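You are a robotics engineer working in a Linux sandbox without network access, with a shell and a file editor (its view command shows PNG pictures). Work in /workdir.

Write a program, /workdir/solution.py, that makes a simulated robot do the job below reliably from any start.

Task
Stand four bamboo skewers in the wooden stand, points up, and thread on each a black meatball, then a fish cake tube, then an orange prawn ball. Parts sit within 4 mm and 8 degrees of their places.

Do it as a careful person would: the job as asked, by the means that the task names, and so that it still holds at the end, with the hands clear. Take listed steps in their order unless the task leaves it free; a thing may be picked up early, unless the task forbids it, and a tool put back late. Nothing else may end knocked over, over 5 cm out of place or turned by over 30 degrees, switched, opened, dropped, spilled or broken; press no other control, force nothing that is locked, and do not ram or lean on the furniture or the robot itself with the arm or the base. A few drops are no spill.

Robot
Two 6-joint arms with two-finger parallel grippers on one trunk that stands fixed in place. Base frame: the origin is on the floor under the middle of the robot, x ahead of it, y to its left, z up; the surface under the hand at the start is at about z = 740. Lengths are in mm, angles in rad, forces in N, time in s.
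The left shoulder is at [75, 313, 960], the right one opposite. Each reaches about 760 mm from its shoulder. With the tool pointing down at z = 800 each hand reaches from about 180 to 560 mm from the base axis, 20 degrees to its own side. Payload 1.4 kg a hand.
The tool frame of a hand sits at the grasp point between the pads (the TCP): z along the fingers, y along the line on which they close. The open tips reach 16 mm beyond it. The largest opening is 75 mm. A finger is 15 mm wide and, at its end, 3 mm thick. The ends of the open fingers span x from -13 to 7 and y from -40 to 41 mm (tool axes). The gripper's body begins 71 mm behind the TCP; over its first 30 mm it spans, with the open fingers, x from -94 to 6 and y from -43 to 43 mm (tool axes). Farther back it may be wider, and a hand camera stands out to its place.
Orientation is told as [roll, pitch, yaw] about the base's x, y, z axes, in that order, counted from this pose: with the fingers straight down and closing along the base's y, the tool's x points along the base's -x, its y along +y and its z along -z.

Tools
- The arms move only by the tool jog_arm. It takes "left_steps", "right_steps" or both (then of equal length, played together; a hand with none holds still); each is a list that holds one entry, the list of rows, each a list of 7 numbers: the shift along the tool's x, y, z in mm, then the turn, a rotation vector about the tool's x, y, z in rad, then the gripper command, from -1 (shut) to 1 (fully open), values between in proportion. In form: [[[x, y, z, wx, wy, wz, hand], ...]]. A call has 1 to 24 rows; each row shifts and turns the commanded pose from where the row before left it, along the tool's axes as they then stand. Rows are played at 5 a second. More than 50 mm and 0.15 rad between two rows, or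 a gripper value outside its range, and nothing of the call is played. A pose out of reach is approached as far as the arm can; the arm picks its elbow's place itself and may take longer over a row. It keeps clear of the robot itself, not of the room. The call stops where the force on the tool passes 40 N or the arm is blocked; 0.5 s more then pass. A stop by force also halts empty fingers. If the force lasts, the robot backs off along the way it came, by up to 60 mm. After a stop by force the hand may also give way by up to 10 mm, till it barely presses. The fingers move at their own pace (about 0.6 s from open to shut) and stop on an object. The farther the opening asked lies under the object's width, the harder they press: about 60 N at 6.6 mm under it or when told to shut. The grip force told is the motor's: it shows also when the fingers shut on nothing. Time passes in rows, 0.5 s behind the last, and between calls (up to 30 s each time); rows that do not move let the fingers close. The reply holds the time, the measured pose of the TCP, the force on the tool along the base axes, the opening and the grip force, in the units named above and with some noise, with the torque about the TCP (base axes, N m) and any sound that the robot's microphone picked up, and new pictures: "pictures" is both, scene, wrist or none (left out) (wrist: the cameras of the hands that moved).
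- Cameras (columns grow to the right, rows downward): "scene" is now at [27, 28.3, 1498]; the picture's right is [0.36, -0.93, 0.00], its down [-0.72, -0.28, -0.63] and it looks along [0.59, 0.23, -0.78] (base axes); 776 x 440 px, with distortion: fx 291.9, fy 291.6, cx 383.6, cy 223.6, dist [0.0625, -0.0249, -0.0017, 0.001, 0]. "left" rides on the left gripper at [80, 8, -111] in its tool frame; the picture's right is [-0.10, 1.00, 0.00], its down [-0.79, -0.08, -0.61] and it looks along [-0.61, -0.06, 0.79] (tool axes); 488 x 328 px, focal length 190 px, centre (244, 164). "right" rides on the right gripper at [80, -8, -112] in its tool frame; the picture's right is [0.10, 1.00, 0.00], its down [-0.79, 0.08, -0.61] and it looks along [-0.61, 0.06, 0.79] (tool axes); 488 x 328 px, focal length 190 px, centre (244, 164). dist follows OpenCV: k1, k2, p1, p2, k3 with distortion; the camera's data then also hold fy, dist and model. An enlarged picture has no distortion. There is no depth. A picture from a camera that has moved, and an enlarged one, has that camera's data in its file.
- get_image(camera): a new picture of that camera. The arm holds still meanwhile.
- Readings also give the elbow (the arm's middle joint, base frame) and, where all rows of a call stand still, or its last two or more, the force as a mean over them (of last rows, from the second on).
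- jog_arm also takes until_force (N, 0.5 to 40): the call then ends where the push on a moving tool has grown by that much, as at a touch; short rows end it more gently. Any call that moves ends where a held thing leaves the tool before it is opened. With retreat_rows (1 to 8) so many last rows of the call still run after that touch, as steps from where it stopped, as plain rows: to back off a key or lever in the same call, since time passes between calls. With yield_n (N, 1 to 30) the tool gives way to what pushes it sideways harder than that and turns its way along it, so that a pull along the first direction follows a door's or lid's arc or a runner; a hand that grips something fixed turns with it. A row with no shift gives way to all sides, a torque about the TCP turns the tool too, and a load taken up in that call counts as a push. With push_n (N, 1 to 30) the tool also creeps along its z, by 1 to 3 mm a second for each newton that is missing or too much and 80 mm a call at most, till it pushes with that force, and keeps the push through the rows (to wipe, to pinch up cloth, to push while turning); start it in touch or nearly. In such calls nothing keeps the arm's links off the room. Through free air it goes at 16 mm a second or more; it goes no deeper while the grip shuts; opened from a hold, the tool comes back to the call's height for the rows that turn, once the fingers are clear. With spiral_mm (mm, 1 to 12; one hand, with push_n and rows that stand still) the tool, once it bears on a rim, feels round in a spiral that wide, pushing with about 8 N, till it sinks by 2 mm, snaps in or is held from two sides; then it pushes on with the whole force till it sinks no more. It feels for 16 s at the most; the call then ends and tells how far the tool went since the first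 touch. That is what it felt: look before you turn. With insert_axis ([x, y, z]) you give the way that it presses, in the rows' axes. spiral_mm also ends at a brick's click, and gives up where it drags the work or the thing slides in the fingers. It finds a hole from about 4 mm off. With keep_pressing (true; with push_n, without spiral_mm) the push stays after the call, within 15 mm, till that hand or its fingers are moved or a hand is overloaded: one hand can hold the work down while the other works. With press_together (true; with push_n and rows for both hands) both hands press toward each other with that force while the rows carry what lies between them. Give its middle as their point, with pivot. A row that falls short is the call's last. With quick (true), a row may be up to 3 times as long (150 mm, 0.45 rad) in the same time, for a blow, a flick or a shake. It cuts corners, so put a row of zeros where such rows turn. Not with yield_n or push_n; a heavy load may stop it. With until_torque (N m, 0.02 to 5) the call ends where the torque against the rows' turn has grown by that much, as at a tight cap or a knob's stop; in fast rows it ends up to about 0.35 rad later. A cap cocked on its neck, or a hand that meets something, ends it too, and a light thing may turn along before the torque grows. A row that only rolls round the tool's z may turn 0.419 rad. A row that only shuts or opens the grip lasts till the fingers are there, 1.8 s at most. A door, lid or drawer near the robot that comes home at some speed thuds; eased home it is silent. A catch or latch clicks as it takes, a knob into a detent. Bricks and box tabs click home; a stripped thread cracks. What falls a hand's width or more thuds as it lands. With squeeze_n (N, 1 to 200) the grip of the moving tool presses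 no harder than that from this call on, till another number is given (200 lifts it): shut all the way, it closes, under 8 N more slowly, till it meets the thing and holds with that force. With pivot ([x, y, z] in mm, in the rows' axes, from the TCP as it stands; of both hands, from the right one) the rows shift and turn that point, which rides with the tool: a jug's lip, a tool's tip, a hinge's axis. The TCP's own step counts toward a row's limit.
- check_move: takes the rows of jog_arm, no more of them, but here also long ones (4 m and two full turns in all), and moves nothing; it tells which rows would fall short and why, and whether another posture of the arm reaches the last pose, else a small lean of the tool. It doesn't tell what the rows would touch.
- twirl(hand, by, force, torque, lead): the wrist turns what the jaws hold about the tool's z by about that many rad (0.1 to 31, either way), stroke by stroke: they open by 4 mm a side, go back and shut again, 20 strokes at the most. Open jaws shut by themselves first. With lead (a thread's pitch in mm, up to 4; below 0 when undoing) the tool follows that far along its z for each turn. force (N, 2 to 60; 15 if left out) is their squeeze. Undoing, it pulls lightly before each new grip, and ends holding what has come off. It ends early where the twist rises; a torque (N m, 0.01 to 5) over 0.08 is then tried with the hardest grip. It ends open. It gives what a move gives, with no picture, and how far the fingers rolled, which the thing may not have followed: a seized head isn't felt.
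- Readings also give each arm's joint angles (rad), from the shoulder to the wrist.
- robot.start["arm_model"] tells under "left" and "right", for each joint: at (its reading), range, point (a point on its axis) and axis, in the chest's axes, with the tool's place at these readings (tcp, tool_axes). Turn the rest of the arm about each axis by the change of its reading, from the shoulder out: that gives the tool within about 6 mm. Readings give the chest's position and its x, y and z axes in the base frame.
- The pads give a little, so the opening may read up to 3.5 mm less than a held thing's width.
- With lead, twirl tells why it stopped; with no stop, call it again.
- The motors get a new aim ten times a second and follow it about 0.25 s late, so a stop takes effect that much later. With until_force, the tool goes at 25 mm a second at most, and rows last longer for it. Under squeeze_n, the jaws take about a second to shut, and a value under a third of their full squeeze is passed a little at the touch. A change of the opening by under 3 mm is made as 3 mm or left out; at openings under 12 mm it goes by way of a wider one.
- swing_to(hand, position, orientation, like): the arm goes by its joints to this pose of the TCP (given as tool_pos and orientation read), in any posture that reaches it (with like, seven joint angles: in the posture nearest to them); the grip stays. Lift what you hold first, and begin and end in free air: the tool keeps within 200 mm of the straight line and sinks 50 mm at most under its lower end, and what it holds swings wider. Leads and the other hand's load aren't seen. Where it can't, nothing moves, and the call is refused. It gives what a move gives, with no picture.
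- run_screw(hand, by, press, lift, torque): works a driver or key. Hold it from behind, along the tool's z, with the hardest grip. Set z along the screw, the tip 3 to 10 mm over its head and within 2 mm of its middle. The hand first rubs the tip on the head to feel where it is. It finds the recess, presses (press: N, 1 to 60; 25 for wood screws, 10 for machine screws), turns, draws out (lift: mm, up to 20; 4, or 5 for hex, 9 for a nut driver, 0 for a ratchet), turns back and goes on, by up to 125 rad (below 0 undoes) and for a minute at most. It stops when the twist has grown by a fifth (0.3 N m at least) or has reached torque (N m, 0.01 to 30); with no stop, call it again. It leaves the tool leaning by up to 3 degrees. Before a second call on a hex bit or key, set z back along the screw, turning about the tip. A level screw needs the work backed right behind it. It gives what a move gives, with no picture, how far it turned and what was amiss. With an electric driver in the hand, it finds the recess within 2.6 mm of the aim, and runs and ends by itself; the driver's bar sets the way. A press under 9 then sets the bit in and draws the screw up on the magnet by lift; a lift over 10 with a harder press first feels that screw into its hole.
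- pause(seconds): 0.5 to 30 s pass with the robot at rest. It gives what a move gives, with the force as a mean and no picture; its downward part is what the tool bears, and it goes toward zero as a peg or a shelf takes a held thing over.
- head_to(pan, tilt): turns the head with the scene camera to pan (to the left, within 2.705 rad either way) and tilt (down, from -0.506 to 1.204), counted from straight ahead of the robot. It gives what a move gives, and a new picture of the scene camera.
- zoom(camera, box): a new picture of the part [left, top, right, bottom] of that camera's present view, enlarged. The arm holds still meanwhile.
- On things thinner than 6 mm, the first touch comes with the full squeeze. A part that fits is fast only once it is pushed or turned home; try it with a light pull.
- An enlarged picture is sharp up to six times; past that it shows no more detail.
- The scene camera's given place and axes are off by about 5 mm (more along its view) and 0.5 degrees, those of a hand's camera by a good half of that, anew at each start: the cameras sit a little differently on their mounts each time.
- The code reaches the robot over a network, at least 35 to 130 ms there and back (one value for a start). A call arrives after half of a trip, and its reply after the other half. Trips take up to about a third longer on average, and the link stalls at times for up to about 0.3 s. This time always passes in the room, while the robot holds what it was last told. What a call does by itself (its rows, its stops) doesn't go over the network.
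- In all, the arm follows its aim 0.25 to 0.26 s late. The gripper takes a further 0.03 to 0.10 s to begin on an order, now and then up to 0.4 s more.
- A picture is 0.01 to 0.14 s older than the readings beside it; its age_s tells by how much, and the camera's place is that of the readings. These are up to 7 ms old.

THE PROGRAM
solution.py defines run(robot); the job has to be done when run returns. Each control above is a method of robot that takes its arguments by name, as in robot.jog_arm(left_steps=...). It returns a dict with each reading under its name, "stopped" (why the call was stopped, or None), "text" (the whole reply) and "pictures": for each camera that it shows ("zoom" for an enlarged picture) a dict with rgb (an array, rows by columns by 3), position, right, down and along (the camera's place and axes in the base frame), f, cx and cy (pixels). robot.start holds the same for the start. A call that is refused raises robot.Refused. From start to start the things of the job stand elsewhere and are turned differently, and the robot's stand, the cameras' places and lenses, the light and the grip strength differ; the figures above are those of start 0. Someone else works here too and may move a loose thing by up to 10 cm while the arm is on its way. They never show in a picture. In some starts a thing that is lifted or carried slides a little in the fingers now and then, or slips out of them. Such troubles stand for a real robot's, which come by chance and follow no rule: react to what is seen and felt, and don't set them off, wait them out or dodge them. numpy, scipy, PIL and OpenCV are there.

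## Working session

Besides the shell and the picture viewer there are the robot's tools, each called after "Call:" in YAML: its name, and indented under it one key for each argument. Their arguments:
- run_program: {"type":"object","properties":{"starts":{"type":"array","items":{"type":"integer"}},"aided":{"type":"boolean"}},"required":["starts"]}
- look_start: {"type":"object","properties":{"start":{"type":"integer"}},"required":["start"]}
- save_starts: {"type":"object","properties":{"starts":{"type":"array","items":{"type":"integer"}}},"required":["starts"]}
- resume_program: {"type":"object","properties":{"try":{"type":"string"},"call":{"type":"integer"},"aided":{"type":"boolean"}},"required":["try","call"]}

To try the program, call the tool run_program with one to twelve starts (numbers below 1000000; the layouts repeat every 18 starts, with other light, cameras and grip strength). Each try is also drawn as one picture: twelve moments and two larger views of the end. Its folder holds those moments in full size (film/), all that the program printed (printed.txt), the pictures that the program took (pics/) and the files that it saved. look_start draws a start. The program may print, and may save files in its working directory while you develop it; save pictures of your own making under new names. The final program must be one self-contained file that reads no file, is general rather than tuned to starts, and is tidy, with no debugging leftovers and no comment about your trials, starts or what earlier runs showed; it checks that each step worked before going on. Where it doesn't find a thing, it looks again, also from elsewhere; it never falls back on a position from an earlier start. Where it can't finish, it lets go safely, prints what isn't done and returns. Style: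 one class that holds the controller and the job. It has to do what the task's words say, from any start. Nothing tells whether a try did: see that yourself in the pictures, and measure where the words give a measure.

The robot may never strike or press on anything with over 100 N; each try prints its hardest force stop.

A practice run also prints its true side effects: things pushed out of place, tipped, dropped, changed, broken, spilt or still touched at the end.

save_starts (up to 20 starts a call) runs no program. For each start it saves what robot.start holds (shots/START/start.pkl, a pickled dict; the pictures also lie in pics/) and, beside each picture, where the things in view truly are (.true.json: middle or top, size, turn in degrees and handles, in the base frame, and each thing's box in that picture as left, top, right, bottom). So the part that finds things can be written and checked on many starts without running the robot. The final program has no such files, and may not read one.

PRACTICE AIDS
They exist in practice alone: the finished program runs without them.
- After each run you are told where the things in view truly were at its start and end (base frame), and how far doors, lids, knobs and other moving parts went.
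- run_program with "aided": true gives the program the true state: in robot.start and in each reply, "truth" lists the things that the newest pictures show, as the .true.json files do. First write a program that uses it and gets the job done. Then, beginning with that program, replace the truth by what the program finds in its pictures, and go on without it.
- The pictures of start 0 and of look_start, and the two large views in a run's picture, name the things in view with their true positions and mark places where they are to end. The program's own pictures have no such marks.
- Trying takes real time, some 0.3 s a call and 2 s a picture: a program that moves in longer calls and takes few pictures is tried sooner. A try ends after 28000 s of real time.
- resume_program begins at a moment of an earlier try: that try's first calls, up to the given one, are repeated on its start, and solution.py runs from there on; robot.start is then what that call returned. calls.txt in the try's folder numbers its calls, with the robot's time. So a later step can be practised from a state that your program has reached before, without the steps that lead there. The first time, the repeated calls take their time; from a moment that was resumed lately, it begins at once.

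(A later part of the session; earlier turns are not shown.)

View /tmp/m.png

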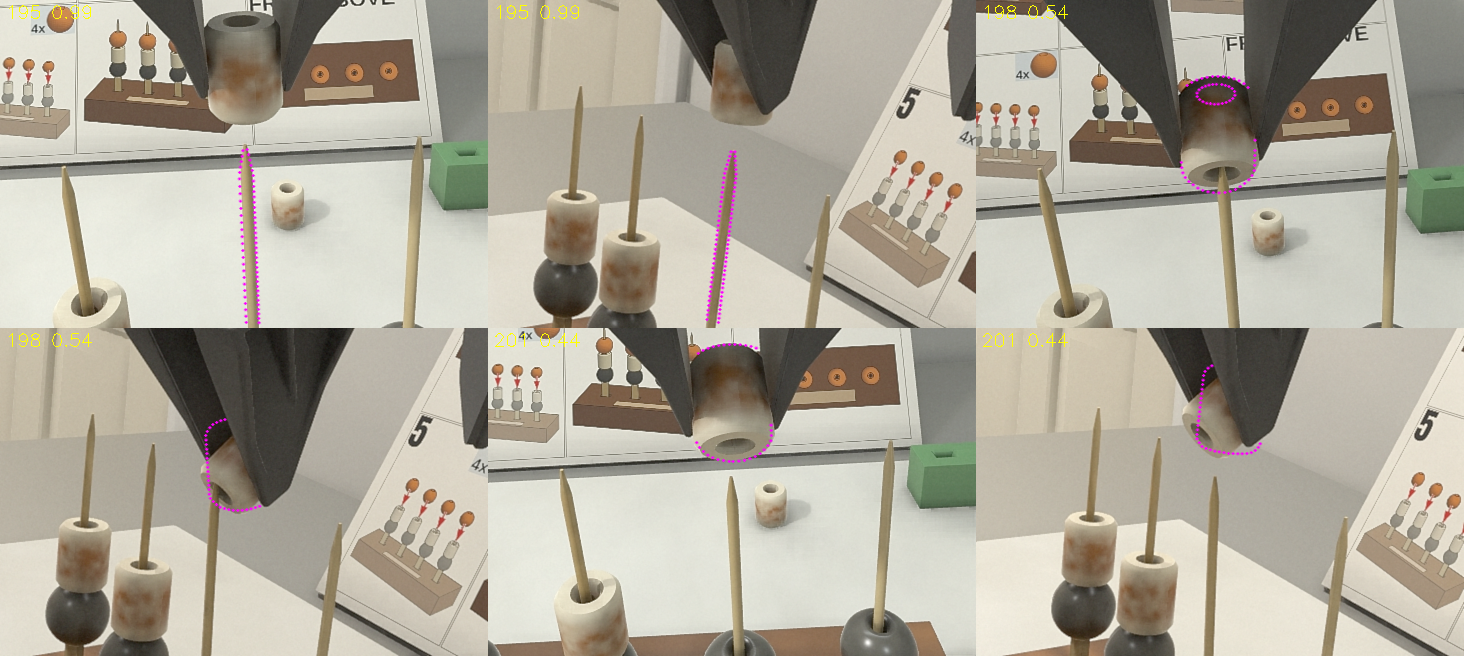

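```bash
cd /workdir && cat > dev/dips.py <<'EOF'
import sys,re,glob,numpy as np
rows=[]
for d in sorted(sum([glob.glob(f'/workdir/runs/{r}*') for r in sys.argv[1:]],[])):
    L=open(d+'/log.txt').read().splitlines();on=None;prev=None
    for l in L:
        m=re.search(r'drive (\w+) \d+ dq \[(.*?)\] err \[(.*?)\] \[(.*?)\]',l)
        if ' enter ' in l: on=[0,'food' if ' 11 ' in l else 'skewer']
        elif on and re.search(r'= (True|False)',l): on=None
        elif on and m:
            dq,err,e=[np.array([float(x) for x in m[k].split()]) for k in (2,3,4)]
            rows.append((d.split('/')[-1],re.search(r'c\d+',l)[0],on[1],on[0],dq,err,e,prev));on[0]+=1
        if m: prev=[np.array([float(x) for x in m[k].split()]) for k in (2,3)]
for kind in ('food','skewer'):
    for first in (True,False):
        z=np.array([r[6][2] for r in rows if r[2]==kind and (r[3]==0)==first])
        print(kind,'first' if first else 'later',len(z),'pcts',np.percentile(z,[0,1,5,50,95,100]).round(1),'<-3.5:',(z<-3.5).sum(),'<-5:',(z<-5).sum())
for r in rows:
    if r[6][2]<-4.5: print(r[:4],r[4],r[5],r[6],'prev',*r[7])
EOF
python3 dev/dips.py 027 028 029 030 031 | cut -c1-260
```

```text
food first 371 pcts [-12.3  -8.4  -5.2  -1.6   1.9   6.3] <-3.5: 60 <-5: 21
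food later 742 pcts [-6.8 -5.2 -3.4 -1.2  1.9  7.5] <-3.5: 35 <-5: 11
skewer first 146 pcts [-5.2 -4.9 -3.8 -0.7  3.4  8.1] <-3.5: 9 <-5: 1
skewer later 376 pcts [-3.4 -2.8 -2.1  0.1  2.5  5.4] <-3.5: 0 <-5: 0
('027_start19', 'c290', 'food', 0) [ 0. 14.  0.  0.  0.  0.] [-1.4  8.7  6.4 -4.7 -2.1  0.7] [-0.36  0.7  -5.94] prev [ -6.  14.  43. -54.  -2.   6.] [1.6 0.5 1.6 3.2 0.5 0.5]
('027_start20', 'c76', 'skewer', 0) [  0.  31. -17. -25.   0.   0.] [ 0.4  3.8  9.7 -7.5  4.2 -1.4] [-0.78 -1.46 -4.83] prev [  1.  23.  17. -51.   4.  -2.] [-0.7 -0.9  3.3  2.2 -3.6  0.6]
('027_start20', 'c564', 'food', 0) [ 0. 16.  0.  1.  3.  0.] [0.2 6.7 3.8 7.1 3.  5.8] [-2.57  1.25 -4.77] prev [ -3.   7.  54. -58.   2.   4.] [ 2.6 -0.7 -2.8  4.6  4.2 -0.3]
('027_start21', 'c383', 'food', 0) [ 0.  8.  0.  3. -1.  0.] [ 0.   5.3  6.3  0.2 -2.6 -0.4] [-1.9   0.57 -4.52] prev [  3.  16.  50. -62.   1.   2.] [-0.1  2.3  1.4 -2.4  0.6 -1.4]
('027_start21', 'c454', 'food', 0) [ 0. 14.  0. 10. -1.  0.] [ 2.   5.1 10.1  7.2  2.3  3.9] [-4.09 -1.77 -6.37] prev [  3.  -5.  60. -61.   6.   6.] [  0.9   2.4 -10.7   4.4   1.8  -1. ]
('027_start21', 'c455', 'food', 1) [  0. -10.   0. -16.   4.   0.] [-0.6  7.1  3.9  5.4  0.5  1.3] [-1.85 -1.62 -5.12] prev [ 0. 14.  0. 10. -1.  0.] [ 2.   5.1 10.1  7.2  2.3  3.9]
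('027_start21', 'c618', 'food', 1) [ 0. -9.  0.  0.  0.  0.] [ 3.1  7.3  4.  -0.4  3.8  6. ] [-1.66  0.33 -4.86] prev [ 0. 11.  0.  0.  0.  0.] [ 0.5  7.5  3.5 -5.4  5.2  1.1]
('027_start23', 'c348', 'food', 0) [ 0. 12.  0.  9.  6.  0.] [-1.2  4.1  6.7  3.2 -0.5  0.3] [-1.83 -1.87 -4.56] prev [  0.   3.  51. -52.  -3.   0.] [-0.7  5.6 -8.   2.2 -2.   5.5]
('027_start25', 'c459', 'food', 0) [ 0. 11.  0.  4.  3.  0.] [ 0.4  4.6 12.2  5.5  1.9 -2.5] [-3.65  2.79 -6.67] prev [ -4.  -7.  61. -69.  -6.  -4.] [-0.7  4.  -2.7 -1.2  2.3  1.8]
('027_start25', 'c499', 'food', 0) [  0.  16.   0. -13.  14.   0.] [-2.3  5.9  7.3  3.7 -2.  -4.5] [-1.6   2.67 -6.4 ] prev [ -8.  15.  40. -51.  -4.  -4.] [ 2.   8.2 -8.7  2.   0.3  2. ]
('027_start26', 'c268', 'food', 1) [ 0.  0.  0. -8.  0.  0.] [ 0.8 14.2 -5.3  7.3  0.4  0.7] [-0.81  0.05 -5.13] prev [ 0. 16.  0.  0.  0.  0.] [  0.6 -10.3  16.5  -9.7   3.   -1.6]
('028_start28', 'c705', 'food', 0) [  0.   7.   0.  -2. -12.   0.] [ 0.5  4.2 10.5 -6.1 -3.4  1. ] [-1.31 -0.08 -5.39] prev [  2.   5.  39. -47.   8.   4.] [-0.9  5.7  0.7  0.3  1.3 -1.1]
('028_start29', 'c575', 'food', 0) [  0.  12.   0. -16.  11.   0.] [ 0.1  8.6  9.8  3.3 -4.7  3.6] [-2.92 -1.52 -8.21] prev [  0.  -6.  54. -58.   6.   3.] [ 0.8  3.2 -4.9 13.3 -1.9  3.1]
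('028_start29', 'c576', 'food', 1) [  0. -13.   0. -12.   6.   0.] [ 0.4  9.7  4.2  4.5 -0.7  2.4] [-1.86 -1.28 -6.76] prev [  0.  12.   0. -16.  11.   0.] [ 0.1  8.6  9.8  3.3 -4.7  3.6]
('028_start29', 'c622', 'food', 0) [ 0. 13.  0.  0.  0.  0.] [ 1.8  6.4  6.8 -7.6 -0.4 -0.4] [-0.83 -0.56 -4.81] prev [  3.  -8.  59. -66.  10.   0.] [ -0.8   6.  -15.6  13.8  -0.8   5.6]
('028_start30', 'c294', 'food', 1) [ 0.  0.  0. -8.  0.  0.] [ 0.4 10.7 -0.5  8.  -0.5  0.1] [-1.9   0.49 -5.24] prev [ 0. 23.  0. -2. -6.  0.] [ 0.2 -4.2 10.8 -4.8 -1.4 -0.3]
('028_start31', 'c481', 'food', 0) [  0.  16.   0. -16.   6.   0.] [4.  6.5 5.  0.  2.5 2.9] [-1.99 -0.43 -4.83] prev [  6.  21.  46. -56.  15.   7.] [-2.1  8.8 -7.3  8.7 -4.3 -0.9]
('028_start32', 'c383', 'skewer', 0) [ -3.  29.  -8. -11.   0.   0.] [ -1.6  13.4   3.1 -10.8  -1.1   0.4] [-0.01 -0.64 -5.18] prev [ 12. -50.  57. -51.  43.  34.] [ 4.6 -1.8 -0.  -1.2  6.8  0.6]
('028_start32', 'c452', 'food', 0) [  0.  13.   0.  -4. -13.   0.] [ 2.2 -2.1 20.1 -7.1  2.5  1.8] [-2.83  1.45 -5.01] prev [  7.   0.  60. -60.   5.   6.] [ -5.    8.2 -15.4  18.1  -2.8  -1.2]
('028_start32', 'c626', 'food', 1) [ 0.  0.  0. -9.  0.  0.] [-1.6 14.4 -5.1  9.   2.2 -1.8] [-0.53 -1.82 -5.85] prev [ 0.  7.  0.  2. 13.  0.] [-1.2 -2.4  4.5  5.3  0.1 -0.4]
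('029_start33', 'c208', 'skewer', 0) [ 0. 11.  0. -6.  2.  0.] [ 0.  11.2 -1.5  0.5 -2.7  0.7] [-0.77  0.07 -4.98] prev [ 13.  27. -45.  25.  41.  53.] [ -1.2  16.4 -20.1  13.7  -2.2  -0.9]
('029_start33', 'c631', 'food', 0) [  0.   6.   0.  10. -13.   0.] [ 0.8 10.1 19.7  8.9 -5.5 -1.7] [ -5.16   3.4  -12.29] prev [  4. -48. 138. -96.   3.   2.] [ -4.4  22.6 -37.7  18.2  -3.2  -1.6]
('029_start33', 'c632', 'food', 1) [  0. -19.   0. -22.   6.   0.] [ 0.4  4.1 15.  -2.5 -0.3  3.2] [-1.9   1.35 -6.8 ] prev [  0.   6.   0.  10. -13.   0.] [ 0.8 10.1 19.7  8.9 -5.5 -1.7]
('029_start33', 'c757', 'food', 0) [ 0. 12.  0. 15. -9.  0.] [-0.6  2.5 21.4  6.8 -0.2  1.1] [-5.48 -4.42 -8.76] prev [  1. -10.  69. -69.   1.   1.] [  0.4   8.8 -18.9  10.3   3.7   0.4]
('029_start40', 'c385', 'food', 0) [ 0. 13.  0.  2. -8.  0.] [2.2 2.4 8.9 3.4 4.4 0. ] [-2.24  1.74 -4.85] prev [  8.   3.  51. -52.   8.   6.] [-3.3  3.8 -8.3  4.8 -5.3 -2.6]
('029_start42', 'c321', 'food', 0) [ 0. 23.  0. -1. -6.  0.] [ 0.8 -1.4 16.8 -1.1 -4.5  2.8] [-3.07  1.18 -4.62] prev [  5. -10.  87. -75.   4.   5.] [ -1.5   6.6 -26.9  23.7  -2.5  -0.1]
('030_start37', 'c445', 'food', 0) [ 0. 15.  0.  3. -8.  0.] [ 1.3  4.6  9.9  4.4 -3.3 -1.6] [-3.31  1.29 -5.91] prev [  5.  -4.  59. -63.   3.  -1.] [ -1.2   2.3 -13.1  14.8   1.3   0.2]
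('030_start37', 'c563', 'food', 0) [0. 6. 0. 0. 0. 0.] [  0.8   0.4  22.1 -18.9  -0.3  -0.4] [-0.2   0.5  -5.98] prev [   0.  -34.  134. -105.    3.    0.] [  0.9  24.3 -34.6  20.1   8.1   5.6]
('030_start39', 'c375', 'food', 1) [0. 0. 0. 0. 6. 0.] [-0.7 15.8 -7.8  8.1 -3.3  1.4] [-0.65  0.35 -6.06] prev [  0.  20.   0.  -9. -11.   0.] [  2.2  -9.3  17.6 -11.9  -1.7   1.1]
('030_start39', 'c384', 'food', 0) [ 0. 23.  0. 13. -1.  0.] [ 2.2  5.3 19.   1.1  0.  -1.6] [-3.93  2.09 -8.29] prev [  2. -11.  -4.  -9.   6.  -3.] [ -0.2  10.7 -37.6  12.8   0.1   0.2]
('030_start39', 'c385', 'food', 1) [  0. -15.   0. -16.   5.   0.] [-2.5 13.6 -8.3  8.7  0.5  1.3] [ 0.28  1.58 -4.72] prev [ 0. 23.  0. 13. -1.  0.] [ 2.2  5.3 19.   1.1  0.  -1.6]
('030_start43', 'c706', 'food', 1) [  0.   0.   0. -13.   0.   0.] [ 0.2 12.9 -2.7 -4.  -2.6 -0.6] [ 0.68  1.07 -5.21] prev [ 0. 13.  0.  2. -5.  0.] [ -0.8 -11.9  21.9  -4.5  -0.6  -0.1]
('030_start44', 'c409', 'food', 0) [  0.  18.   0. -11. -12.   0.] [ 0.4 -1.9 17.9 -7.  -2.2 -1.4] [-2.69 -1.14 -4.58] prev [ 12.   6.  49. -57.   0.  -4.] [-4.5  3.1 -9.9 11.8  3.2  1.1]
('030_start44', 'c689', 'food', 0) [ 0. 16.  0.  0.  0.  0.] [ 1.   8.5  8.8 -5.6  1.6  1.5] [-0.93 -0.36 -6.81] prev [  3.  -8.  69. -64.   7.   5.] [ -1.1   7.4 -19.2  13.4  -1.    1.7]
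('030_start44', 'c690', 'food', 1) [  0. -13.   0.   0.   0.   0.] [-0.5  9.5  3.7 -6.3 -1.  -0.1] [ 0.3   0.14 -5.58] prev [ 0. 16.  0.  0.  0.  0.] [ 1.   8.5  8.8 -5.6  1.6  1.5]
('031_start47', 'c647', 'food', 0) [ 0. 13.  0.  5. -7.  0.] [ 0.8  8.1 12.6 16.5  3.8  2.2] [-4.85 -4.84 -9.38] prev [  2. -18.  94. -84.   4.   2.] [ -0.3  13.6 -32.1  27.1   1.7   3.1]
('031_start47', 'c692', 'food', 0) [ 0. 16.  0. 17. -6.  0.] [-0.   4.4  8.3  5.1 -3.3 -0.6] [-2.75  1.85 -5.72] prev [ -2.  -4.  55. -67.   3.  -1.] [ -2.4   3.3 -18.3  10.2  -2.4  -3.7]
('031_start47', 'c819', 'food', 0) [ 0. 23.  0.  6. -4.  0.] [-1.1  3.2  8.5  2.1 -3.4 -4.4] [-1.8  -1.89 -4.7 ] prev [  9. -28.  19. -13.  10.  -3.] [  0.1  -3.4 -10.2   0.9   2.9   0. ]
('031_start48', 'c380', 'food', 0) [ 0. 11.  0.  9. -1.  0.] [ 0.4  2.6 10.5  3.9 -3.3  3.2] [-3.38  1.46 -5.37] prev [-10.   3.  47. -50.   2.   1.] [ 1.4  6.2 -7.8  6.6 -1.6  2.2]
('031_start48', 'c535', 'food', 0) [ 0. 17.  0.  4. -2.  0.] [ 2.3 13.2  6.6  9.5 -9.7  1. ] [-4.79  0.13 -9.42] prev [  5.  -7.  53. -63.  12.   1.] [ -3.6   6.2 -15.6   6.   -7.9   1.2]
('031_start48', 'c812', 'food', 0) [ 0. 15.  0.  2. -9.  0.] [ 2.2  4.8  7.6  6.8 -3.8 -1.1] [-3.53 -0.9  -5.78] prev [  6.  -8.  77. -71.   6.  -1.] [ -2.    2.6 -14.4  13.6   1.   -0.4]
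('031_start49', 'c402', 'food', 0) [ 0. 10.  0. -6. -7.  0.] [-1.7  6.8  6.8 -2.1 -2.1 -1.3] [-1.19  1.13 -5.18] prev [  1.  17.  48. -58.   2.   6.] [ 1.3  3.  -0.2  7.9  2.   2.1]
('031_start49', 'c567', 'food', 0) [ 0. 23.  0. -3. -3.  0.] [ 1.6  1.2 16.1 -7.9  0.7 -0.1] [-2.55  0.38 -5.26] prev [  0.   0.  55. -62.  -6.   0.] [-3.4 -3.9 -8.2 11.  -3.4 -1.2]
('031_start50', 'c687', 'food', 0) [ 0. 16.  0.  3.  4.  0.] [ 1.5 -0.6 12.8  9.7  1.4  0.6] [-3.4   3.08 -5.23] prev [  3.  -1.  51. -52.   4.   6.] [ 0.2 -1.5 -4.6 -0.6  0.5  3.6]
('031_start50', 'c732', 'food', 1) [0. 3. 0. 0. 0. 0.] [-0.4  5.3 10.1  2.7  0.1 -0.9] [-2.05 -2.25 -6.3 ] prev [0. 6. 0. 4. 0. 0.] [ 0.8 -1.1 -2.9  1.5 -0.2  0.2]
('031_start50', 'c767', 'food', 0) [ 0. 15.  0.  4. -2.  0.] [ 0.9 -0.7 14.5 -1.2 -5.4  2.9] [-3.34 -0.79 -4.59] prev [  2.  -6.  66. -67.   3.   0.] [-1.2  2.4 -9.1  7.5 -3.2  1. ]
('031_start50', 'c808', 'food', 1) [0. 0. 0. 7. 0. 0.] [  0.3  19.1 -19.2  19.3   1.1   0.3] [-0.8   0.76 -5.34] prev [ 0. 12.  0. -6.  8.  0.] [  1.2  -6.7  13.5 -17.4   0.7   1.8]
```

```bash
cd /workdir && wc -l src/*.py && cat src/00_head.py src/01_const.py src/10_geom.py src/20_arm.py
```

```text
   62 src/00_head.py
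   53 src/01_const.py
  271 src/10_geom.py
  269 src/20_arm.py
  145 src/25_plan.py
  268 src/30_see.py
   92 src/40_things.py
  134 src/45_survey.py
  103 src/50_ready.py
  347 src/60_handle.py
  144 src/70_job.py
 1888 total
"""Stand four skewers in the wooden stand and thread a meatball, a tube and a prawn ball on each.

Lengths are in mm and angles in rad; poses are 4 x 4 matrices in the base frame.
The arm's readings are several degrees off, so every hand picture is matched to the edges of
the stand, holder and board, and a Kalman filter learns each arm's errors from the matches.
"""
from functools import partial
from itertools import product
from types import SimpleNamespace as Record

import cv2
import numpy as np
from scipy.linalg import block_diag
from scipy.ndimage import map_coordinates, maximum_filter1d
from scipy.spatial.distance import cdist
from scipy.spatial.transform import Rotation

DEG = np.pi / 180
UP = np.array([0.0, 0.0, 1.0])
TOOL_DOWN = np.diag([-1.0, 1.0, -1.0])
JOINTS = [0, 1, 3, 4, 5, 6]

# The kit. Boxes are (low corner, high corner) about their own middle, with z over the floor.
TABLE_Z = 740.0
BOARD_Z = 750.0
STAND = np.array([[-44.9, -115.0, 751.9], [44.9, 115.0, 787.5]])
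LABEL = np.array([[-37.15, -50.25, 788.15], [-18.85, 50.25, 788.15]])
HOLDER = np.array([[-14.0, -79.8, 750.3], [14.0, 79.8, 785.7]])
BOARD = np.array([[-159.0, -359.0, TABLE_Z], [158.6, 359.0, 749.7]])
BOARD_FROM_HOLDER = np.array([-110.0, 240.2, 0.0])
STAND_SLOTS = (75.0, 25.0, -25.0, -75.0)
HOLDER_SLOTS = (-59.8, -19.8, 20.2, 60.2)
CARD = np.array([[180.0, -260.0, TABLE_Z], [300.0, 260.0, 1080.0]])

# A skewer, along its z from the foot: a flat paddle that is wide along y, then the round shaft.
# Round bodies are rows of (radius, z); hues are the ranges of what the function hues gives.
# The fingers come at a thing with its opening, and hold a piece of food at the width of its grip.
HOLDER_FLOOR = 760.0
STAND_FLOOR = 762.0
PADDLE = np.array([[-2.0, -5.5, 0.0], [2.0, 5.5, 50.0]])
TIP = np.array([0.0, 0.0, 148.0])
SKEWER = Record(name="skewer", body=[(2, 50), (2, 140), (0.6, 148)], opening=16.0,
                hues=[(-0.01, 0.16), (0.08, 0.45)])

# The food in the order of threading; its hole runs along z. It is let go of at one height on the
# skewer (release) and slides to another (seat).
# tint holds the ranges of the median hues and of the median brightness against the surroundings.
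FOOD_OPENING = 39.0
BALL = [(13.25 * np.sin(a), 13.25 * np.cos(a)) for a in np.linspace(20, 160, 15) * DEG]
MEATBALL = Record(name="meatball", body=BALL, radius=13.25, half=12.5, seat=62.0, release=89.5,
                  opening=FOOD_OPENING, grip=24.5,
                  hues=[(-0.06, 0.06), (-0.08, 0.08)], tint=[(-0.05, 0.06), (-0.06, 0.07), (0.0, 0.55)])
TUBE = Record(name="fish cake tube", body=[(9.3, 13), (10.8, 11), (10.8, -11), (9.3, -13)],
              radius=10.8, half=13.0, seat=87.5, release=89.5, opening=FOOD_OPENING, grip=20.0,
              hues=[(-0.02, 0.3), (0.02, 0.4)], tint=[(0.02, 0.13), (0.035, 0.16), (0.35, 1.5)])
PRAWN = Record(name="prawn ball", body=BALL, radius=13.25, half=12.5, seat=113.0, release=114.5,
               opening=FOOD_OPENING, grip=25.8,
               hues=[(0.1, 0.45), (0.12, 0.7)], tint=[(0.15, 0.4), (0.18, 0.6), (0.25, 1.5)])
FOOD = (MEATBALL, TUBE, PRAWN)
TUBE_BORE = 5.0
HOLE_PLAY = 1.3

# The arms.
FULL_OPENING = 75.0
FULL_SQUEEZE = 200.0
SKEWER_SQUEEZE = 15.0
LEAST_STROKE = 3.0
LEAST_HOLD = 0.4
TRUNK = np.array([[-300.0, -420.0, 0.0], [178.0, 420.0, 865.0]])
CLEARANCES = (16.0, 14.0, 10.0, 6.0)
STRAIGHT_ELBOW = 0.24
WRIST = np.array([-45.0, 0.0, -185.0])
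WRIST_REACH = 600.0
JOINT_LAG = np.array([0.007, 0.021, 0.013, 0.014, 0.007, 0.009])
LINK_WEIGHTS = np.array([13.7, 9.8, 4.4, 3.9, 6.9])
SLACK = np.array([0.14, 0.05, 0.02, 0.02, 0.1, 0.07]) * DEG
PLAY_WIDTH = 0.003

# An arm's errors, six of each: joint offsets, sag per N m, gear slack, the shoulder's pose,
# what is left at the present place, and the camera's mount.
LOCAL = slice(24, 30)
ERROR_MEAN = np.r_[np.zeros(12), -SLACK, np.zeros(18)]
ERROR_SPREAD = np.r_[np.array([1.2, 1.2, 1.2, 2.2, 2.5, 4.0]) * DEG,
                     np.array([0.01, 0.08, 0.1, 0.4, 1.2, 0.3]) * DEG,
                     np.full(6, 0.04 * DEG),
                     8, 8, 8, np.array([0.7, 1.3, 0.7]) * DEG,
                     0.45, 0.45, 0.4, np.full(3, 0.08 * DEG),
                     3, 3, 3, np.full(3, 0.35 * DEG)]

SCENE_SPREAD = np.r_[5, 5, 8, np.full(3, 0.5 * DEG)]
MOUNT_SPREAD = np.r_[4, 4, 4, np.full(3, 0.3 * DEG)]

# The hand in its tool frame. A finger is told by rows of z, front x, back x and thickness.
FINGER = np.array([[15.5, -6, 5, 2.4], [-12, -31, 6, 6.5], [-32, -50, 7, 14.5], [-43, -62, 7.5, 19],
                   [-52, -90, 8, 23], [-66, -94, 8, 24]])
FINGERTIP = np.array([4.3, 1.6, 14.9])
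PALM = np.array([[-94.0, -46.0, -92.0], [8.0, 46.0, -63.0]])
GRASP = np.array([-1.0, 0.0, 7.5])
PROFILE_STEP = 0.1
MAP_STEP = 2.0
TABLE_MAP = ((-400, 190), (-640, 640))
DIRECTIONS = np.array([[np.sqrt(1 - z * z) * np.cos(2.39996 * k), np.sqrt(1 - z * z) * np.sin(2.39996 * k), z]
                       for k, z in enumerate((np.arange(3000) + 0.5) / 3000)])

# Rows of swing and tilt (degrees), distance from the stand's middle, and height.
CALIBRATION_POSES = ((0, 15, 110, 960), (0, 40, 130, 900), (-20, 25, 90, 900), (25, 30, 90, 890),
                     (0, 48, 70, 880), (0, 10, 100, 870))
THREADING_TILTS = np.arange(15, 61, 5) * DEG
ALL_TILTS = np.arange(-30, 56, 5) * DEG
SKEWER_GRIP = np.array([0.0, 0.0, 88.0])
MOST_LEAN = 1.0 * DEG
MOST_STEPS = 110
MOST_TROUBLES = 14
LEAN_PIVOT = np.array([0.0, 0.0, 12.0])
LEAN_SPREAD = np.diag([0.6, 0.6, 0.8, 2 * DEG, 2 * DEG, 1 * DEG])

def unit(v):
    v = np.asarray(v, float)
    return v / np.maximum(np.linalg.norm(v, axis=-1, keepdims=True), 1e-12)


def turn(vector):
    return Rotation.from_rotvec(vector).as_matrix()


def turn_vector(axes):
    return Rotation.from_matrix(axes).as_rotvec()


def turn_onto(a, b):
    """The least rotation that takes the unit vector a to b."""
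    normal = np.cross(a, b)
    return turn(unit(normal) * np.arctan2(np.linalg.norm(normal), np.dot(a, b)))


def pose(position=(0, 0, 0), axes=None):
    axes = np.eye(3) if axes is None else np.asarray(axes)
    matrix = np.tile(np.eye(4), np.broadcast_shapes(np.shape(position)[:-1], axes.shape[:-2]) + (1, 1))
    matrix[..., :3, 3], matrix[..., :3, :3] = position, axes
    return matrix


def inverse(matrix):
    return np.linalg.inv(matrix)


def carry(matrix, points):
    """Points carried by a pose, or by each of many."""
    points = np.asarray(points, float)
    origin = matrix[..., None, :3, 3] if points.ndim > 1 else matrix[..., :3, 3]
    return points @ np.swapaxes(matrix[..., :3, :3], -1, -2) + origin


def shifted(matrix, shift):
    return pose(matrix[..., :3, 3] + shift, matrix[..., :3, :3])


def nudged(matrix, step):
    """The pose shifted by step[:3] and turned about its own origin by step[3:]."""
    return pose(matrix[..., :3, 3] + step[..., :3], turn(step[..., 3:6]) @ matrix[..., :3, :3])


def difference(to, origin):
    """The step that nudges origin to the other pose."""
    spin = turn_vector(to[..., :3, :3] @ np.swapaxes(origin[..., :3, :3], -1, -2))
    return np.concatenate([to[..., :3, 3] - origin[..., :3, 3], spin], -1)


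def pose_gap(a, b):
    """How far poses are apart, with a turn counted by the way that it takes the wrist."""
    shape = np.broadcast_shapes(a.shape, b.shape)
    step = difference(*(np.broadcast_to(matrix, shape).reshape(-1, 4, 4) for matrix in (a, b)))
    return np.linalg.norm(step * [1, 1, 1, 200, 200, 200], axis=-1).reshape(shape[:-2])


def flat_pose(x, y, yaw):
    return pose((x, y, 0), turn(UP * yaw))


def tool_axes(heading, tilt):
    """Axes of a tool that leans from straight down by tilt, towards heading; of arrays, by tilt and then heading."""
    lean = turn(np.multiply.outer(tilt, [0, -1, 0])) @ TOOL_DOWN
    return turn(np.multiply.outer(heading, UP)) @ (lean[:, None] if np.ndim(tilt) else lean)


def gripping(point, axes):
    """The pose of a tool with these axes that has the point between its pads."""
    return pose(point - axes @ GRASP, axes)


def bearing(vector):
    return np.arctan2(vector[..., 1], vector[..., 0])


def angle_between(a, b):
    return np.arccos(np.clip(np.sum(unit(a) * unit(b), -1), -1, 1))


def between(start, end, step):
    """Poses on the straight way from one pose to another, at most step mm apart."""
    way = difference(end, start)
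    count = int(max(np.linalg.norm(way[:3]), 280 * np.linalg.norm(way[3:])) / step) + 1
    return nudged(start, np.outer(np.arange(1, count + 1) / count, way))


def spheres(points, radius):
    points = np.reshape(points, (-1, 3))
    return np.c_[points, np.broadcast_to(radius, len(points))]


def corners(box):
    return np.array([[box[i, 0], box[j, 1], box[k, 2]] for i in (0, 1) for j in (0, 1) for k in (0, 1)])


def box_distance(box, points):
    outside = np.maximum(box[0] - points, points - box[1])
    return np.linalg.norm(np.maximum(outside, 0), axis=-1) + np.minimum(outside.max(-1), 0)


def spaced(a, b, step):
    count = max(2, int(np.linalg.norm(np.subtract(b, a)) / step))
    return a + np.subtract(b, a) * (np.arange(count)[:, None] + 0.5) / count


def with_pose(view, matrix):
    return Record(**{**vars(view), "pose": matrix})


def project(view, points):
    local = (np.asarray(points, float) - view.pose[:3, 3]) @ view.pose[:3, :3]
    depth = np.maximum(local[..., 2:], 1e-3)
    return view.centre + view.f * local[..., :2] / depth


def rays(view, pixels):
    flat = (np.asarray(pixels, float) - view.centre) / view.f
    return unit(np.concatenate([flat, np.ones_like(flat[..., :1])], -1) @ view.pose[:3, :3].T)


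def at_height(view, pixels, z):
    ray = rays(view, pixels)
    return view.pose[:3, 3] + ray * (z - view.pose[2, 3]) / ray[..., 2:]


def in_picture(view, pixels, margin=2.0):
    size = np.array(view.rgb.shape[1::-1])
    return np.all((pixels > margin) & (pixels < size - margin), -1)


def sample(image, pixels):
    where = [pixels[..., 1] - 0.5, pixels[..., 0] - 0.5]
    if image.ndim == 2:
        return map_coordinates(image, where, order=1, mode="nearest")
    return np.stack([sample(image[..., k], pixels) for k in range(image.shape[2])], -1)


def blurred(image, sigma):
    return cv2.GaussianBlur(np.asarray(image, np.float32), (0, 0), sigma)


def hues(rgb):
    """How much redder than green, and how much greener than blue, a colour is."""
    red, green, blue = np.moveaxis(rgb + 3.0, -1, 0)
    return (red - green) / (red + green), (green - blue) / (green + blue)


def peak(strength, offsets, width):
    """Place and height of the strongest peak in each row; a peak at a row's end has height 0."""
    best = strength.argmax(1)
    height = strength.max(1)
    weight = np.maximum(strength - 0.6 * height[:, None], 0) * (np.abs(offsets - offsets[best, None]) < width)
    place = (weight * offsets).sum(1) / (weight.sum(1) + 1e-9)
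    return place, height * (best > 0) * (best < len(offsets) - 1)


def find_steps(image, pixels, normals, reach, half=0.5):
    """The strongest rise of the image (or change of a colour image) along each normal."""
    offsets = np.arange(-reach, reach + half / 4, half / 2)
    across = np.arange(-reach - half, reach + half * 1.25, half / 2)[:len(offsets) + 4]
    profile = sample(image, pixels[:, None] + normals[:, None] * across[:, None])
    rise = profile[:, 4:] - profile[:, :-4]
    place, height = peak(np.linalg.norm(rise, axis=-1) if rise.ndim == 3 else rise, offsets, 3.2 * half)
    return pixels + normals * place[:, None], height


def picture_normals(view, points, directions, outward):
    """Pixels of points on edges, and the edges' normals in the picture on the outward side."""
    pixels = project(view, points)
    along = unit(project(view, points + 0.2 * directions) - pixels)
    normals = along[:, ::-1] * [-1, 1]
    side = np.sum((project(view, points + 0.2 * outward) - pixels) * normals, -1)
    return pixels, normals * np.where(side < 0, -1, 1)[:, None]


def box_outline(box, eye, step):
    """Points, directions and outward vectors along the edges that bound a box seen from eye."""
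    points, directions, outward = [], [], []
    for axis in range(3):
        a, b = [k for k in range(3) if k != axis]
        if box[1, axis] <= box[0, axis]:
            continue
        for i in (0, 1):
            for j in (0, 1):
                if ((eye[a] - box[i, a]) * (2 * i - 1) > 0) == ((eye[b] - box[j, b]) * (2 * j - 1) > 0):
                    continue
                ends, out = box.copy(), np.zeros(3)
                ends[:, a], ends[:, b] = box[i, a], box[j, b]
                out[a], out[b] = 2 * i - 1, 2 * j - 1
                line = spaced(ends[0], ends[1], step)
                points.append(line)
                directions.append(np.tile(np.eye(3)[axis], (len(line), 1)))
                outward.append(np.tile(out, (len(line), 1)))
    return np.vstack(points), np.vstack(directions), np.vstack(outward)


def rim_outline(box, sides, step):
    """The same along chosen sides (near, right, far, left) of a box's top."""
    loop = [[box[i, 0], box[j, 1], box[1, 2]] for i, j in ((0, 1), (0, 0), (1, 0), (1, 1), (0, 1))]
    lines = [(spaced(np.array(loop[k]), loop[k + 1], step), unit(np.subtract(loop[k + 1], loop[k]))) for k in sides]
    directions = np.vstack([np.tile(direction, (len(line), 1)) for line, direction in lines])
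    return np.vstack([line for line, _ in lines]), directions, np.cross(directions, UP)


def hidden_by_box(box, place, eye, points):
    """Which points lie behind the box at that place, seen from eye."""
    origin = carry(inverse(place), eye)
    ray = carry(inverse(place), points) - origin
    ray = np.where(np.abs(ray) < 1e-9, 1e-9, ray)
    crossings = np.array([(corner - origin) / ray for corner in box])
    enter, leave = crossings.min(0).max(-1), crossings.max(0).min(-1)
    return (enter < leave) & (enter < 1) & (leave > 0)


def hidden_by_spheres(balls, eye, points):
    """Which points have one of the spheres between them and the eye."""
    sight = unit(points - eye)
    depth = sight @ (balls[:, :3] - eye).T
    aside = np.sum((balls[:, :3] - eye) ** 2, 1) - depth ** 2
    nearer = depth < np.linalg.norm(points - eye, axis=1, keepdims=True) + balls[:, 3] / 2
    return np.any((aside < balls[:, 3] ** 2) & (depth > 0) & nearer, 1)


def revolved(body):
    angles = np.arange(40) * np.pi / 20
    return np.array([[radius * np.cos(a), radius * np.sin(a), z] for radius, z in body for a in angles])


def silhouette(vertices, eye, step):
    """Points along the outline of a convex body seen from eye, and outward vectors across the sight."""
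    frame = turn_onto(UP, unit(vertices.mean(0) - eye))
    local = (vertices - eye) @ frame
    loop = vertices[cv2.convexHull((100 * local[:, :2] / local[:, 2:]).astype(np.float32), returnPoints=False)[:, 0]]
< truncated lines 366-382 >
...heir covariance.

    residuals(x) gives errors in standard deviations; spread is a square root of the prior
    covariance of x, whose prior mean is 0.
    """
    size = spread.shape[1]
    z = np.zeros(size)
    for _ in range(6):
        errors = residuals(spread @ z)
        slope = np.stack([residuals(spread @ (z + 0.01 * e)) - errors for e in np.eye(size)], 1) / 0.01
        weight = 1 / (1 + (errors / scale) ** 2)
        normal = slope.T @ (slope * weight[:, None]) + np.eye(size)
        step = np.linalg.solve(normal, slope.T @ (weight * errors) + z)
        z -= step
        if np.abs(slope @ step).max(initial=0) < 0.02 * np.min(scale):
            break
    return spread @ z, spread @ np.linalg.inv(normal) @ spread.T


class SkewerJob:
    """The controller and the job. A step that doesn't work raises RuntimeError."""

    # ------------------------------------------------------------------ arms and their errors

    def __init__(self, robot):
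        self.robot = robot
        self.reply = robot.start
        self.troubles = (RuntimeError, ValueError, robot.Refused)
        self.random = np.random.default_rng(0)
        self.arms = [self.describe_arm("left", 1), self.describe_arm("right", -1)]
        self.left, self.right = self.arms
        self.stand = self.holder = self.board = self.scene_fix = None
        self.parts, self.skewers, self.clutter = [], [], np.zeros((0, 4))
        self.busy, self.surveyed = self.right, False

    def describe_arm(self, name, side):
        start = self.robot.start
        model = start["arm_model"][name]
        chest = pose(start["chest position"], np.transpose(start["chest axes"]))
        arm = Record(name=name, side=side, at=np.array(model["at"])[JOINTS], range=np.array(model["range"])[JOINTS],
                     points=carry(chest, np.array(model["point"])[JOINTS]),
                     axes=unit(np.array(model["axis"])[JOINTS] @ chest[:3, :3].T),
                     home=chest @ pose(model["tcp"], turn(turn_vector(np.transpose(model["tool_axes"])))))
        arm.twists = np.zeros((6, 4, 4))
        arm.twists[:, :3, :3] = np.cross(np.eye(3), arm.axes[:, None])
        arm.twists[:, :3, 3] = np.cross(arm.points, arm.axes)
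        arm.q, arm.play = arm.at.copy(), np.zeros(6)
        arm.errors, arm.covariance = ERROR_MEAN.copy(), np.diag(ERROR_SPREAD ** 2)
        arm.lag = np.outer([-1, 1], JOINT_LAG)
        arm.read = arm.command = self.read_pose(arm, start)
        arm.mount = inverse(arm.read) @ self.view_of(start["pictures"][name]).pose
        arm.tool_fix, arm.grip, arm.width, arm.load = np.eye(4), 1.0, FULL_OPENING, None
        arm.calibrated, arm.watch, arm.way_out, arm.aim, arm.shunned = False, None, None, None, []
        arm.finger_views = []
        arm.aside = pose([250, 470 * side, 1000], tool_axes(28 * DEG * side, 0))
        return arm

    @staticmethod
    def read_pose(arm, reply):
        axes = Rotation.from_euler("xyz", reply[arm.name + "_orientation"]).as_matrix() @ TOOL_DOWN
        return pose(reply[arm.name + "_tool_pos"], axes)

    @staticmethod
    def chain(arm, q):
        """The tool's pose and the joints' points and axes, for one or many sets of joint angles."""
        angle = (q - arm.at)[..., None, None]
        steps = np.eye(4) + np.sin(angle) * arm.twists + (1 - np.cos(angle)) * (arm.twists @ arm.twists)
        frames = [steps[..., 0, :, :]]
        for joint in range(1, 6):
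            frames.append(frames[-1] @ steps[..., joint, :, :])
        frames = np.stack(frames, -3)
        points = (frames[..., :3, :3] @ arm.points[..., None])[..., 0] + frames[..., :3, 3]
        return frames[..., 5, :, :] @ arm.home, points, (frames[..., :3, :3] @ arm.axes[..., None])[..., 0]

    @staticmethod
    def jacobian(point, points, axes):
        return np.swapaxes(np.concatenate([np.cross(axes, point[..., None, :] - points), axes], -1), -1, -2)

    def solve(self, arm, targets, q=None):
        """Joint angles for tool poses, and how far (rad) they stay from a limit or a straight elbow."""
        targets = np.asarray(targets)
        if q is None:
            q = np.tile([0.0, 0.7, 1.3, 0.3, np.pi / 2, 0.0], targets.shape[:-2] + (1,))
            q[..., 0] = bearing(carry(targets, WRIST) - arm.points[0]) * np.sign(arm.axes[0, 2])
        weights = np.array([1, 1, 1, 200, 200, 200.0])
        for _ in range(25):
            tool, points, axes = self.chain(arm, q)
            error = difference(targets, tool) * weights
            if np.abs(error).max() < 0.02:
                break
            slope = self.jacobian(tool[..., :3, 3], points, axes) * weights[:, None]
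            across = np.swapaxes(slope, -1, -2)
            step = np.linalg.solve(across @ slope + 20 * np.eye(6), across @ error[..., None])[..., 0]
            q = q + step * np.minimum(1, 0.4 / np.maximum(np.abs(step).max(-1, keepdims=True), 1e-9))
            q[..., 2] = np.maximum(q[..., 2], STRAIGHT_ELBOW + 0.03)
        margin = np.minimum(q - arm.range[:, 0], arm.range[:, 1] - q).min(-1)
        margin = np.minimum(margin, (q[..., 2] - STRAIGHT_ELBOW) / 2)
        return q, np.where(np.abs(error).max(-1) < 0.5, margin, -1.0)

    def bend(self, arm, q, play, errors):
        """What takes the read pose of the camera at these joint angles to its true pose."""
        offset, sag, slack, base, local, mount = errors.reshape(6, 6)
        tool, points, axes = self.chain(arm, q)
        hand = carry(tool, [-40, 0, -85])[..., None, :]
        masses = np.concatenate([(points[..., 1:3, :] + points[..., 2:4, :]) / 2, points[..., 4:, :], hand], -2)
        borne = np.triu(np.ones((6, 5)), -1) * LINK_WEIGHTS
        levers = borne @ masses - borne.sum(1)[:, None] * points
        torque = np.sum(axes * np.cross(levers, -UP), -1) / 1000
        bent = self.chain(arm, q + offset + sag * torque + slack * play)[0]
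        shoulder = pose(arm.points[0])
        bent = nudged(nudged(shoulder, base) @ inverse(shoulder) @ bent, local)
        return bent @ arm.mount @ nudged(np.eye(4), mount) @ inverse(tool @ arm.mount)

    def tool(self, arm):
        """The true pose of the tool, as well as it is known."""
        return self.bend(arm, arm.q, arm.play, arm.errors) @ arm.read @ arm.tool_fix

    def joints_for(self, arm, target, q=None):
        """The joint readings at which the tool truly has the target pose, and their margin."""
        q, margin = self.solve(arm, target, q)
        for _ in range(2):
            fix = self.bend(arm, q, np.clip(arm.play + (q - arm.q) / PLAY_WIDTH, -1, 1), arm.errors)
            q, margin = self.solve(arm, inverse(fix) @ target @ inverse(arm.tool_fix), q)
        return q, margin

    def take_readings(self, reply):
        self.reply = reply
        for arm in self.arms:
            arm.width = reply[arm.name + "_gripper_width"]
            self.follow(arm, self.read_pose(arm, reply), np.array(reply[arm.name + "_joint angles"])[JOINTS])
            self.carry_load(arm)

    def carry_load(self, arm):
        if arm.load is not None:
            arm.load.pose = self.tool(arm) @ arm.hold

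    def follow(self, arm, read, seed):
        """Take a new read pose; the part of the error that is local fades with the way gone."""
        q = self.solve(arm, read, seed)[0]
        step = difference(read, arm.read)
        keep = np.exp(-(np.linalg.norm(step[:3]) + 200 * np.linalg.norm(step[3:])) / 120)
        fade = np.ones(36)
        fade[LOCAL] = keep
        arm.errors = arm.errors * fade
        arm.covariance = arm.covariance * np.outer(fade, fade) + np.diag((1 - fade ** 2) * ERROR_SPREAD ** 2)
        arm.play = np.clip(arm.play + (q - arm.q) / PLAY_WIDTH, -1, 1)
        arm.q, arm.read = q, read

    # ------------------------------------------------------------------ motion

    def play_rows(self, arm, commands, rest=0, **options):
        """Send the arm through commanded poses. Returns whether it ran to the end."""
        poses, last = [], arm.command
        for command in commands:
            step = difference(command, last)
            count = int(max(np.linalg.norm(step[:3]) / 45, np.linalg.norm(step[3:]) / 0.14)) + 1
            poses += [nudged(last, step * k / count) for k in range(1, count + 1)]
            last = command
        poses += [last] * rest
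        for first in range(0, len(poses), 24):
            rows = []
            for command in poses[first:first + 24]:
                step = inverse(arm.command) @ command
                rows.append([*np.round(step[:3, 3], 4).tolist(), *np.round(turn_vector(step[:3, :3]), 6).tolist(), arm.grip])
                arm.command = command
            self.take_readings(self.robot.jog_arm(**{arm.name + "_steps": [rows]}, **options))
            if self.reply["stopped"]:
                arm.command = arm.read
                return False
            if "out of reach" in self.reply["text"] or np.linalg.norm(arm.read[:3, 3] - arm.command[:3, 3]) > 45:
                self.stay(arm)
                return False
        return True

    def stay(self, arm):
        """Make the place where an arm is its commanded one."""
        position, orientation, like = (self.reply[arm.name + key] for key in ("_tool_pos", "_orientation", "_joint angles"))
        arm.command = arm.read
        self.take_readings(self.robot.swing_to(hand=arm.name, position=position, orientation=orientation, like=like))

    def drive(self, arm, path):
        """Move through joint angles, commanding each joint ahead by what its friction costs."""
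        lead = self.solve(arm, arm.command, arm.q)[0] - arm.q
        last, commands, sense = arm.q, [], np.zeros(6)
        for q in path:
            moving = np.abs(q - last) > 0.0007
            sense = np.where(moving, np.sign(q - last), sense)
            wanted = np.where(sense > 0, arm.lag[1], np.where(sense < 0, arm.lag[0], lead))
            if not commands and np.abs(wanted - lead).max() > 0.008:
                commands.append(last + lead + 0.75 * (wanted - lead))
            last = np.where(moving, q, last)
            commands.append(last + wanted)
        commands = np.clip(commands, arm.range[:, 0] + 0.01, arm.range[:, 1] - 0.01)
        commands[:, 2] = np.maximum(commands[:, 2], STRAIGHT_ELBOW + 0.05)
        offset = arm.command @ inverse(self.chain(arm, arm.q + lead)[0])
        done = self.play_rows(arm, list(offset @ self.chain(arm, commands)[0]), 1)
        if done:
            for joint in np.flatnonzero(sense):
                side = int(sense[joint] > 0)
                surplus = commands[-1, joint] - arm.q[joint] - arm.lag[side, joint]
                arm.lag[side, joint] += 0.35 * np.clip(surplus, -0.012, 0.012)
        return done

    def move(self, arm, path):
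        """Drive along a path, and go on where it is told that the load is gone while the fingers still feel it."""
        for _ in range(3):
            if self.drive(arm, path):
                return
            if "left the tool" not in (self.reply["stopped"] or "") or not self.feels_load(arm):
                break
            path = path[np.linalg.norm(path - arm.q, axis=1).argmin():]
        raise RuntimeError(f"the {arm.name} arm didn't get through ({self.reply['stopped'] or 'it fell short'})")

    def glide(self, arm, target, step=12.0):
        """Move the tool straight to a true pose, step mm a row."""
        arm.aim, path = target, between(self.tool(arm), target, step)
        q, margin = self.joints_for(arm, path, np.tile(arm.q, (len(path), 1)))
        if margin.min() < 0.005:
            raise RuntimeError(f"the {arm.name} hand can't reach {np.round(target[:3, 3])}")
        self.move(arm, q)

    def joint_motions(self, arm, point):
        """How a point of the tool moves with each joint, in columns."""
        return self.jacobian(carry(arm.read, point), *self.chain(arm, arm.q)[1:])[:3]

    def settle(self, arm, point, goal, allowed, way=UP, tries=6):
        """Bring a point of the tool to the goal, within so many mm ahead, sideways and up along the way.

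        As few and as light joints as possible make the steps, since the heavy ones stick and slip.
        Returns whether it got there.
        """
        for attempt in range(tries + 1):
            tool = self.tool(arm)
            side = unit(tool[:3, 1] * [1, 1, 0])
            frame = inverse(np.transpose([np.cross(side, UP), side, way / way[2]]) * allowed)
            error = frame @ (goal - carry(tool, point))
            if np.abs(error).max() <= 1 or attempt == tries:
                return np.abs(error).max() <= 1
            slope = frame @ self.joint_motions(arm, point)
            for joints in ([3], [4], [3, 4], [1], [1, 3, 4], [2, 3, 4], [0, 1, 2, 3]):
                step = np.zeros(6)
                step[joints] = np.linalg.lstsq(slope[:, joints], error, rcond=None)[0]
                if np.abs(error - slope @ step).max() < 0.6 and np.abs(step).max() < 0.025:
                    break
            self.move(arm, [arm.q + step])

    def enter(self, arm, point, goal, depth, allowed):
        """Lower a point of the tool through the goal by the shoulder alone, whose arc is true to a hair.

        Returns whether the point could be lined up for it.
        """
        arc = self.joint_motions(arm, point)[:, 1]
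        if not self.settle(arm, point, goal + 3.5 * arc / arc[2], (allowed, allowed, 1.5), arc):
            return False
        for _ in range(3):
            way_left = carry(self.tool(arm), point)[2] - goal[2] + depth
            if way_left > 0.3 * depth:
                self.move(arm, arm.q - np.outer([0.5, 1], np.eye(6)[1] * min(way_left, depth + 4) / arc[2]))
        return True

    def set_opening(self, arm, opening, squeeze=FULL_SQUEEZE):
        arm.grip = float(np.clip(2 * opening / FULL_OPENING - 1, -1, 1))
        for _ in range(3):
            self.play_rows(arm, [], 1, squeeze_n=squeeze)
            if abs(arm.width - opening) < 1.5 or (arm.width > opening and self.feels_load(arm)):
                break

    def feels_load(self, arm):
        return self.reply[arm.name + "_finger_force"] > LEAST_HOLD and arm.width > 1.0

    def grip(self, arm, kind):
        """Close the fingers on a thing of this kind. Returns whether they feel it.

        Soft food is taken with the gripper's least stroke from just outside it. That stroke is made
        in full when less is asked, so the fingers end beyond their aim and press no further.
        """
        if kind is SKEWER:
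            self.set_opening(arm, 0.0, SKEWER_SQUEEZE)
            return self.feels_load(arm)
        for narrower in (0.0, 0.5, 1.0):
            self.set_opening(arm, kind.grip + LEAST_STROKE - narrower)
            self.set_opening(arm, arm.width - 0.7 * LEAST_STROKE)
            if self.feels_load(arm):
                return True
            self.set_opening(arm, kind.opening)
        return False
```

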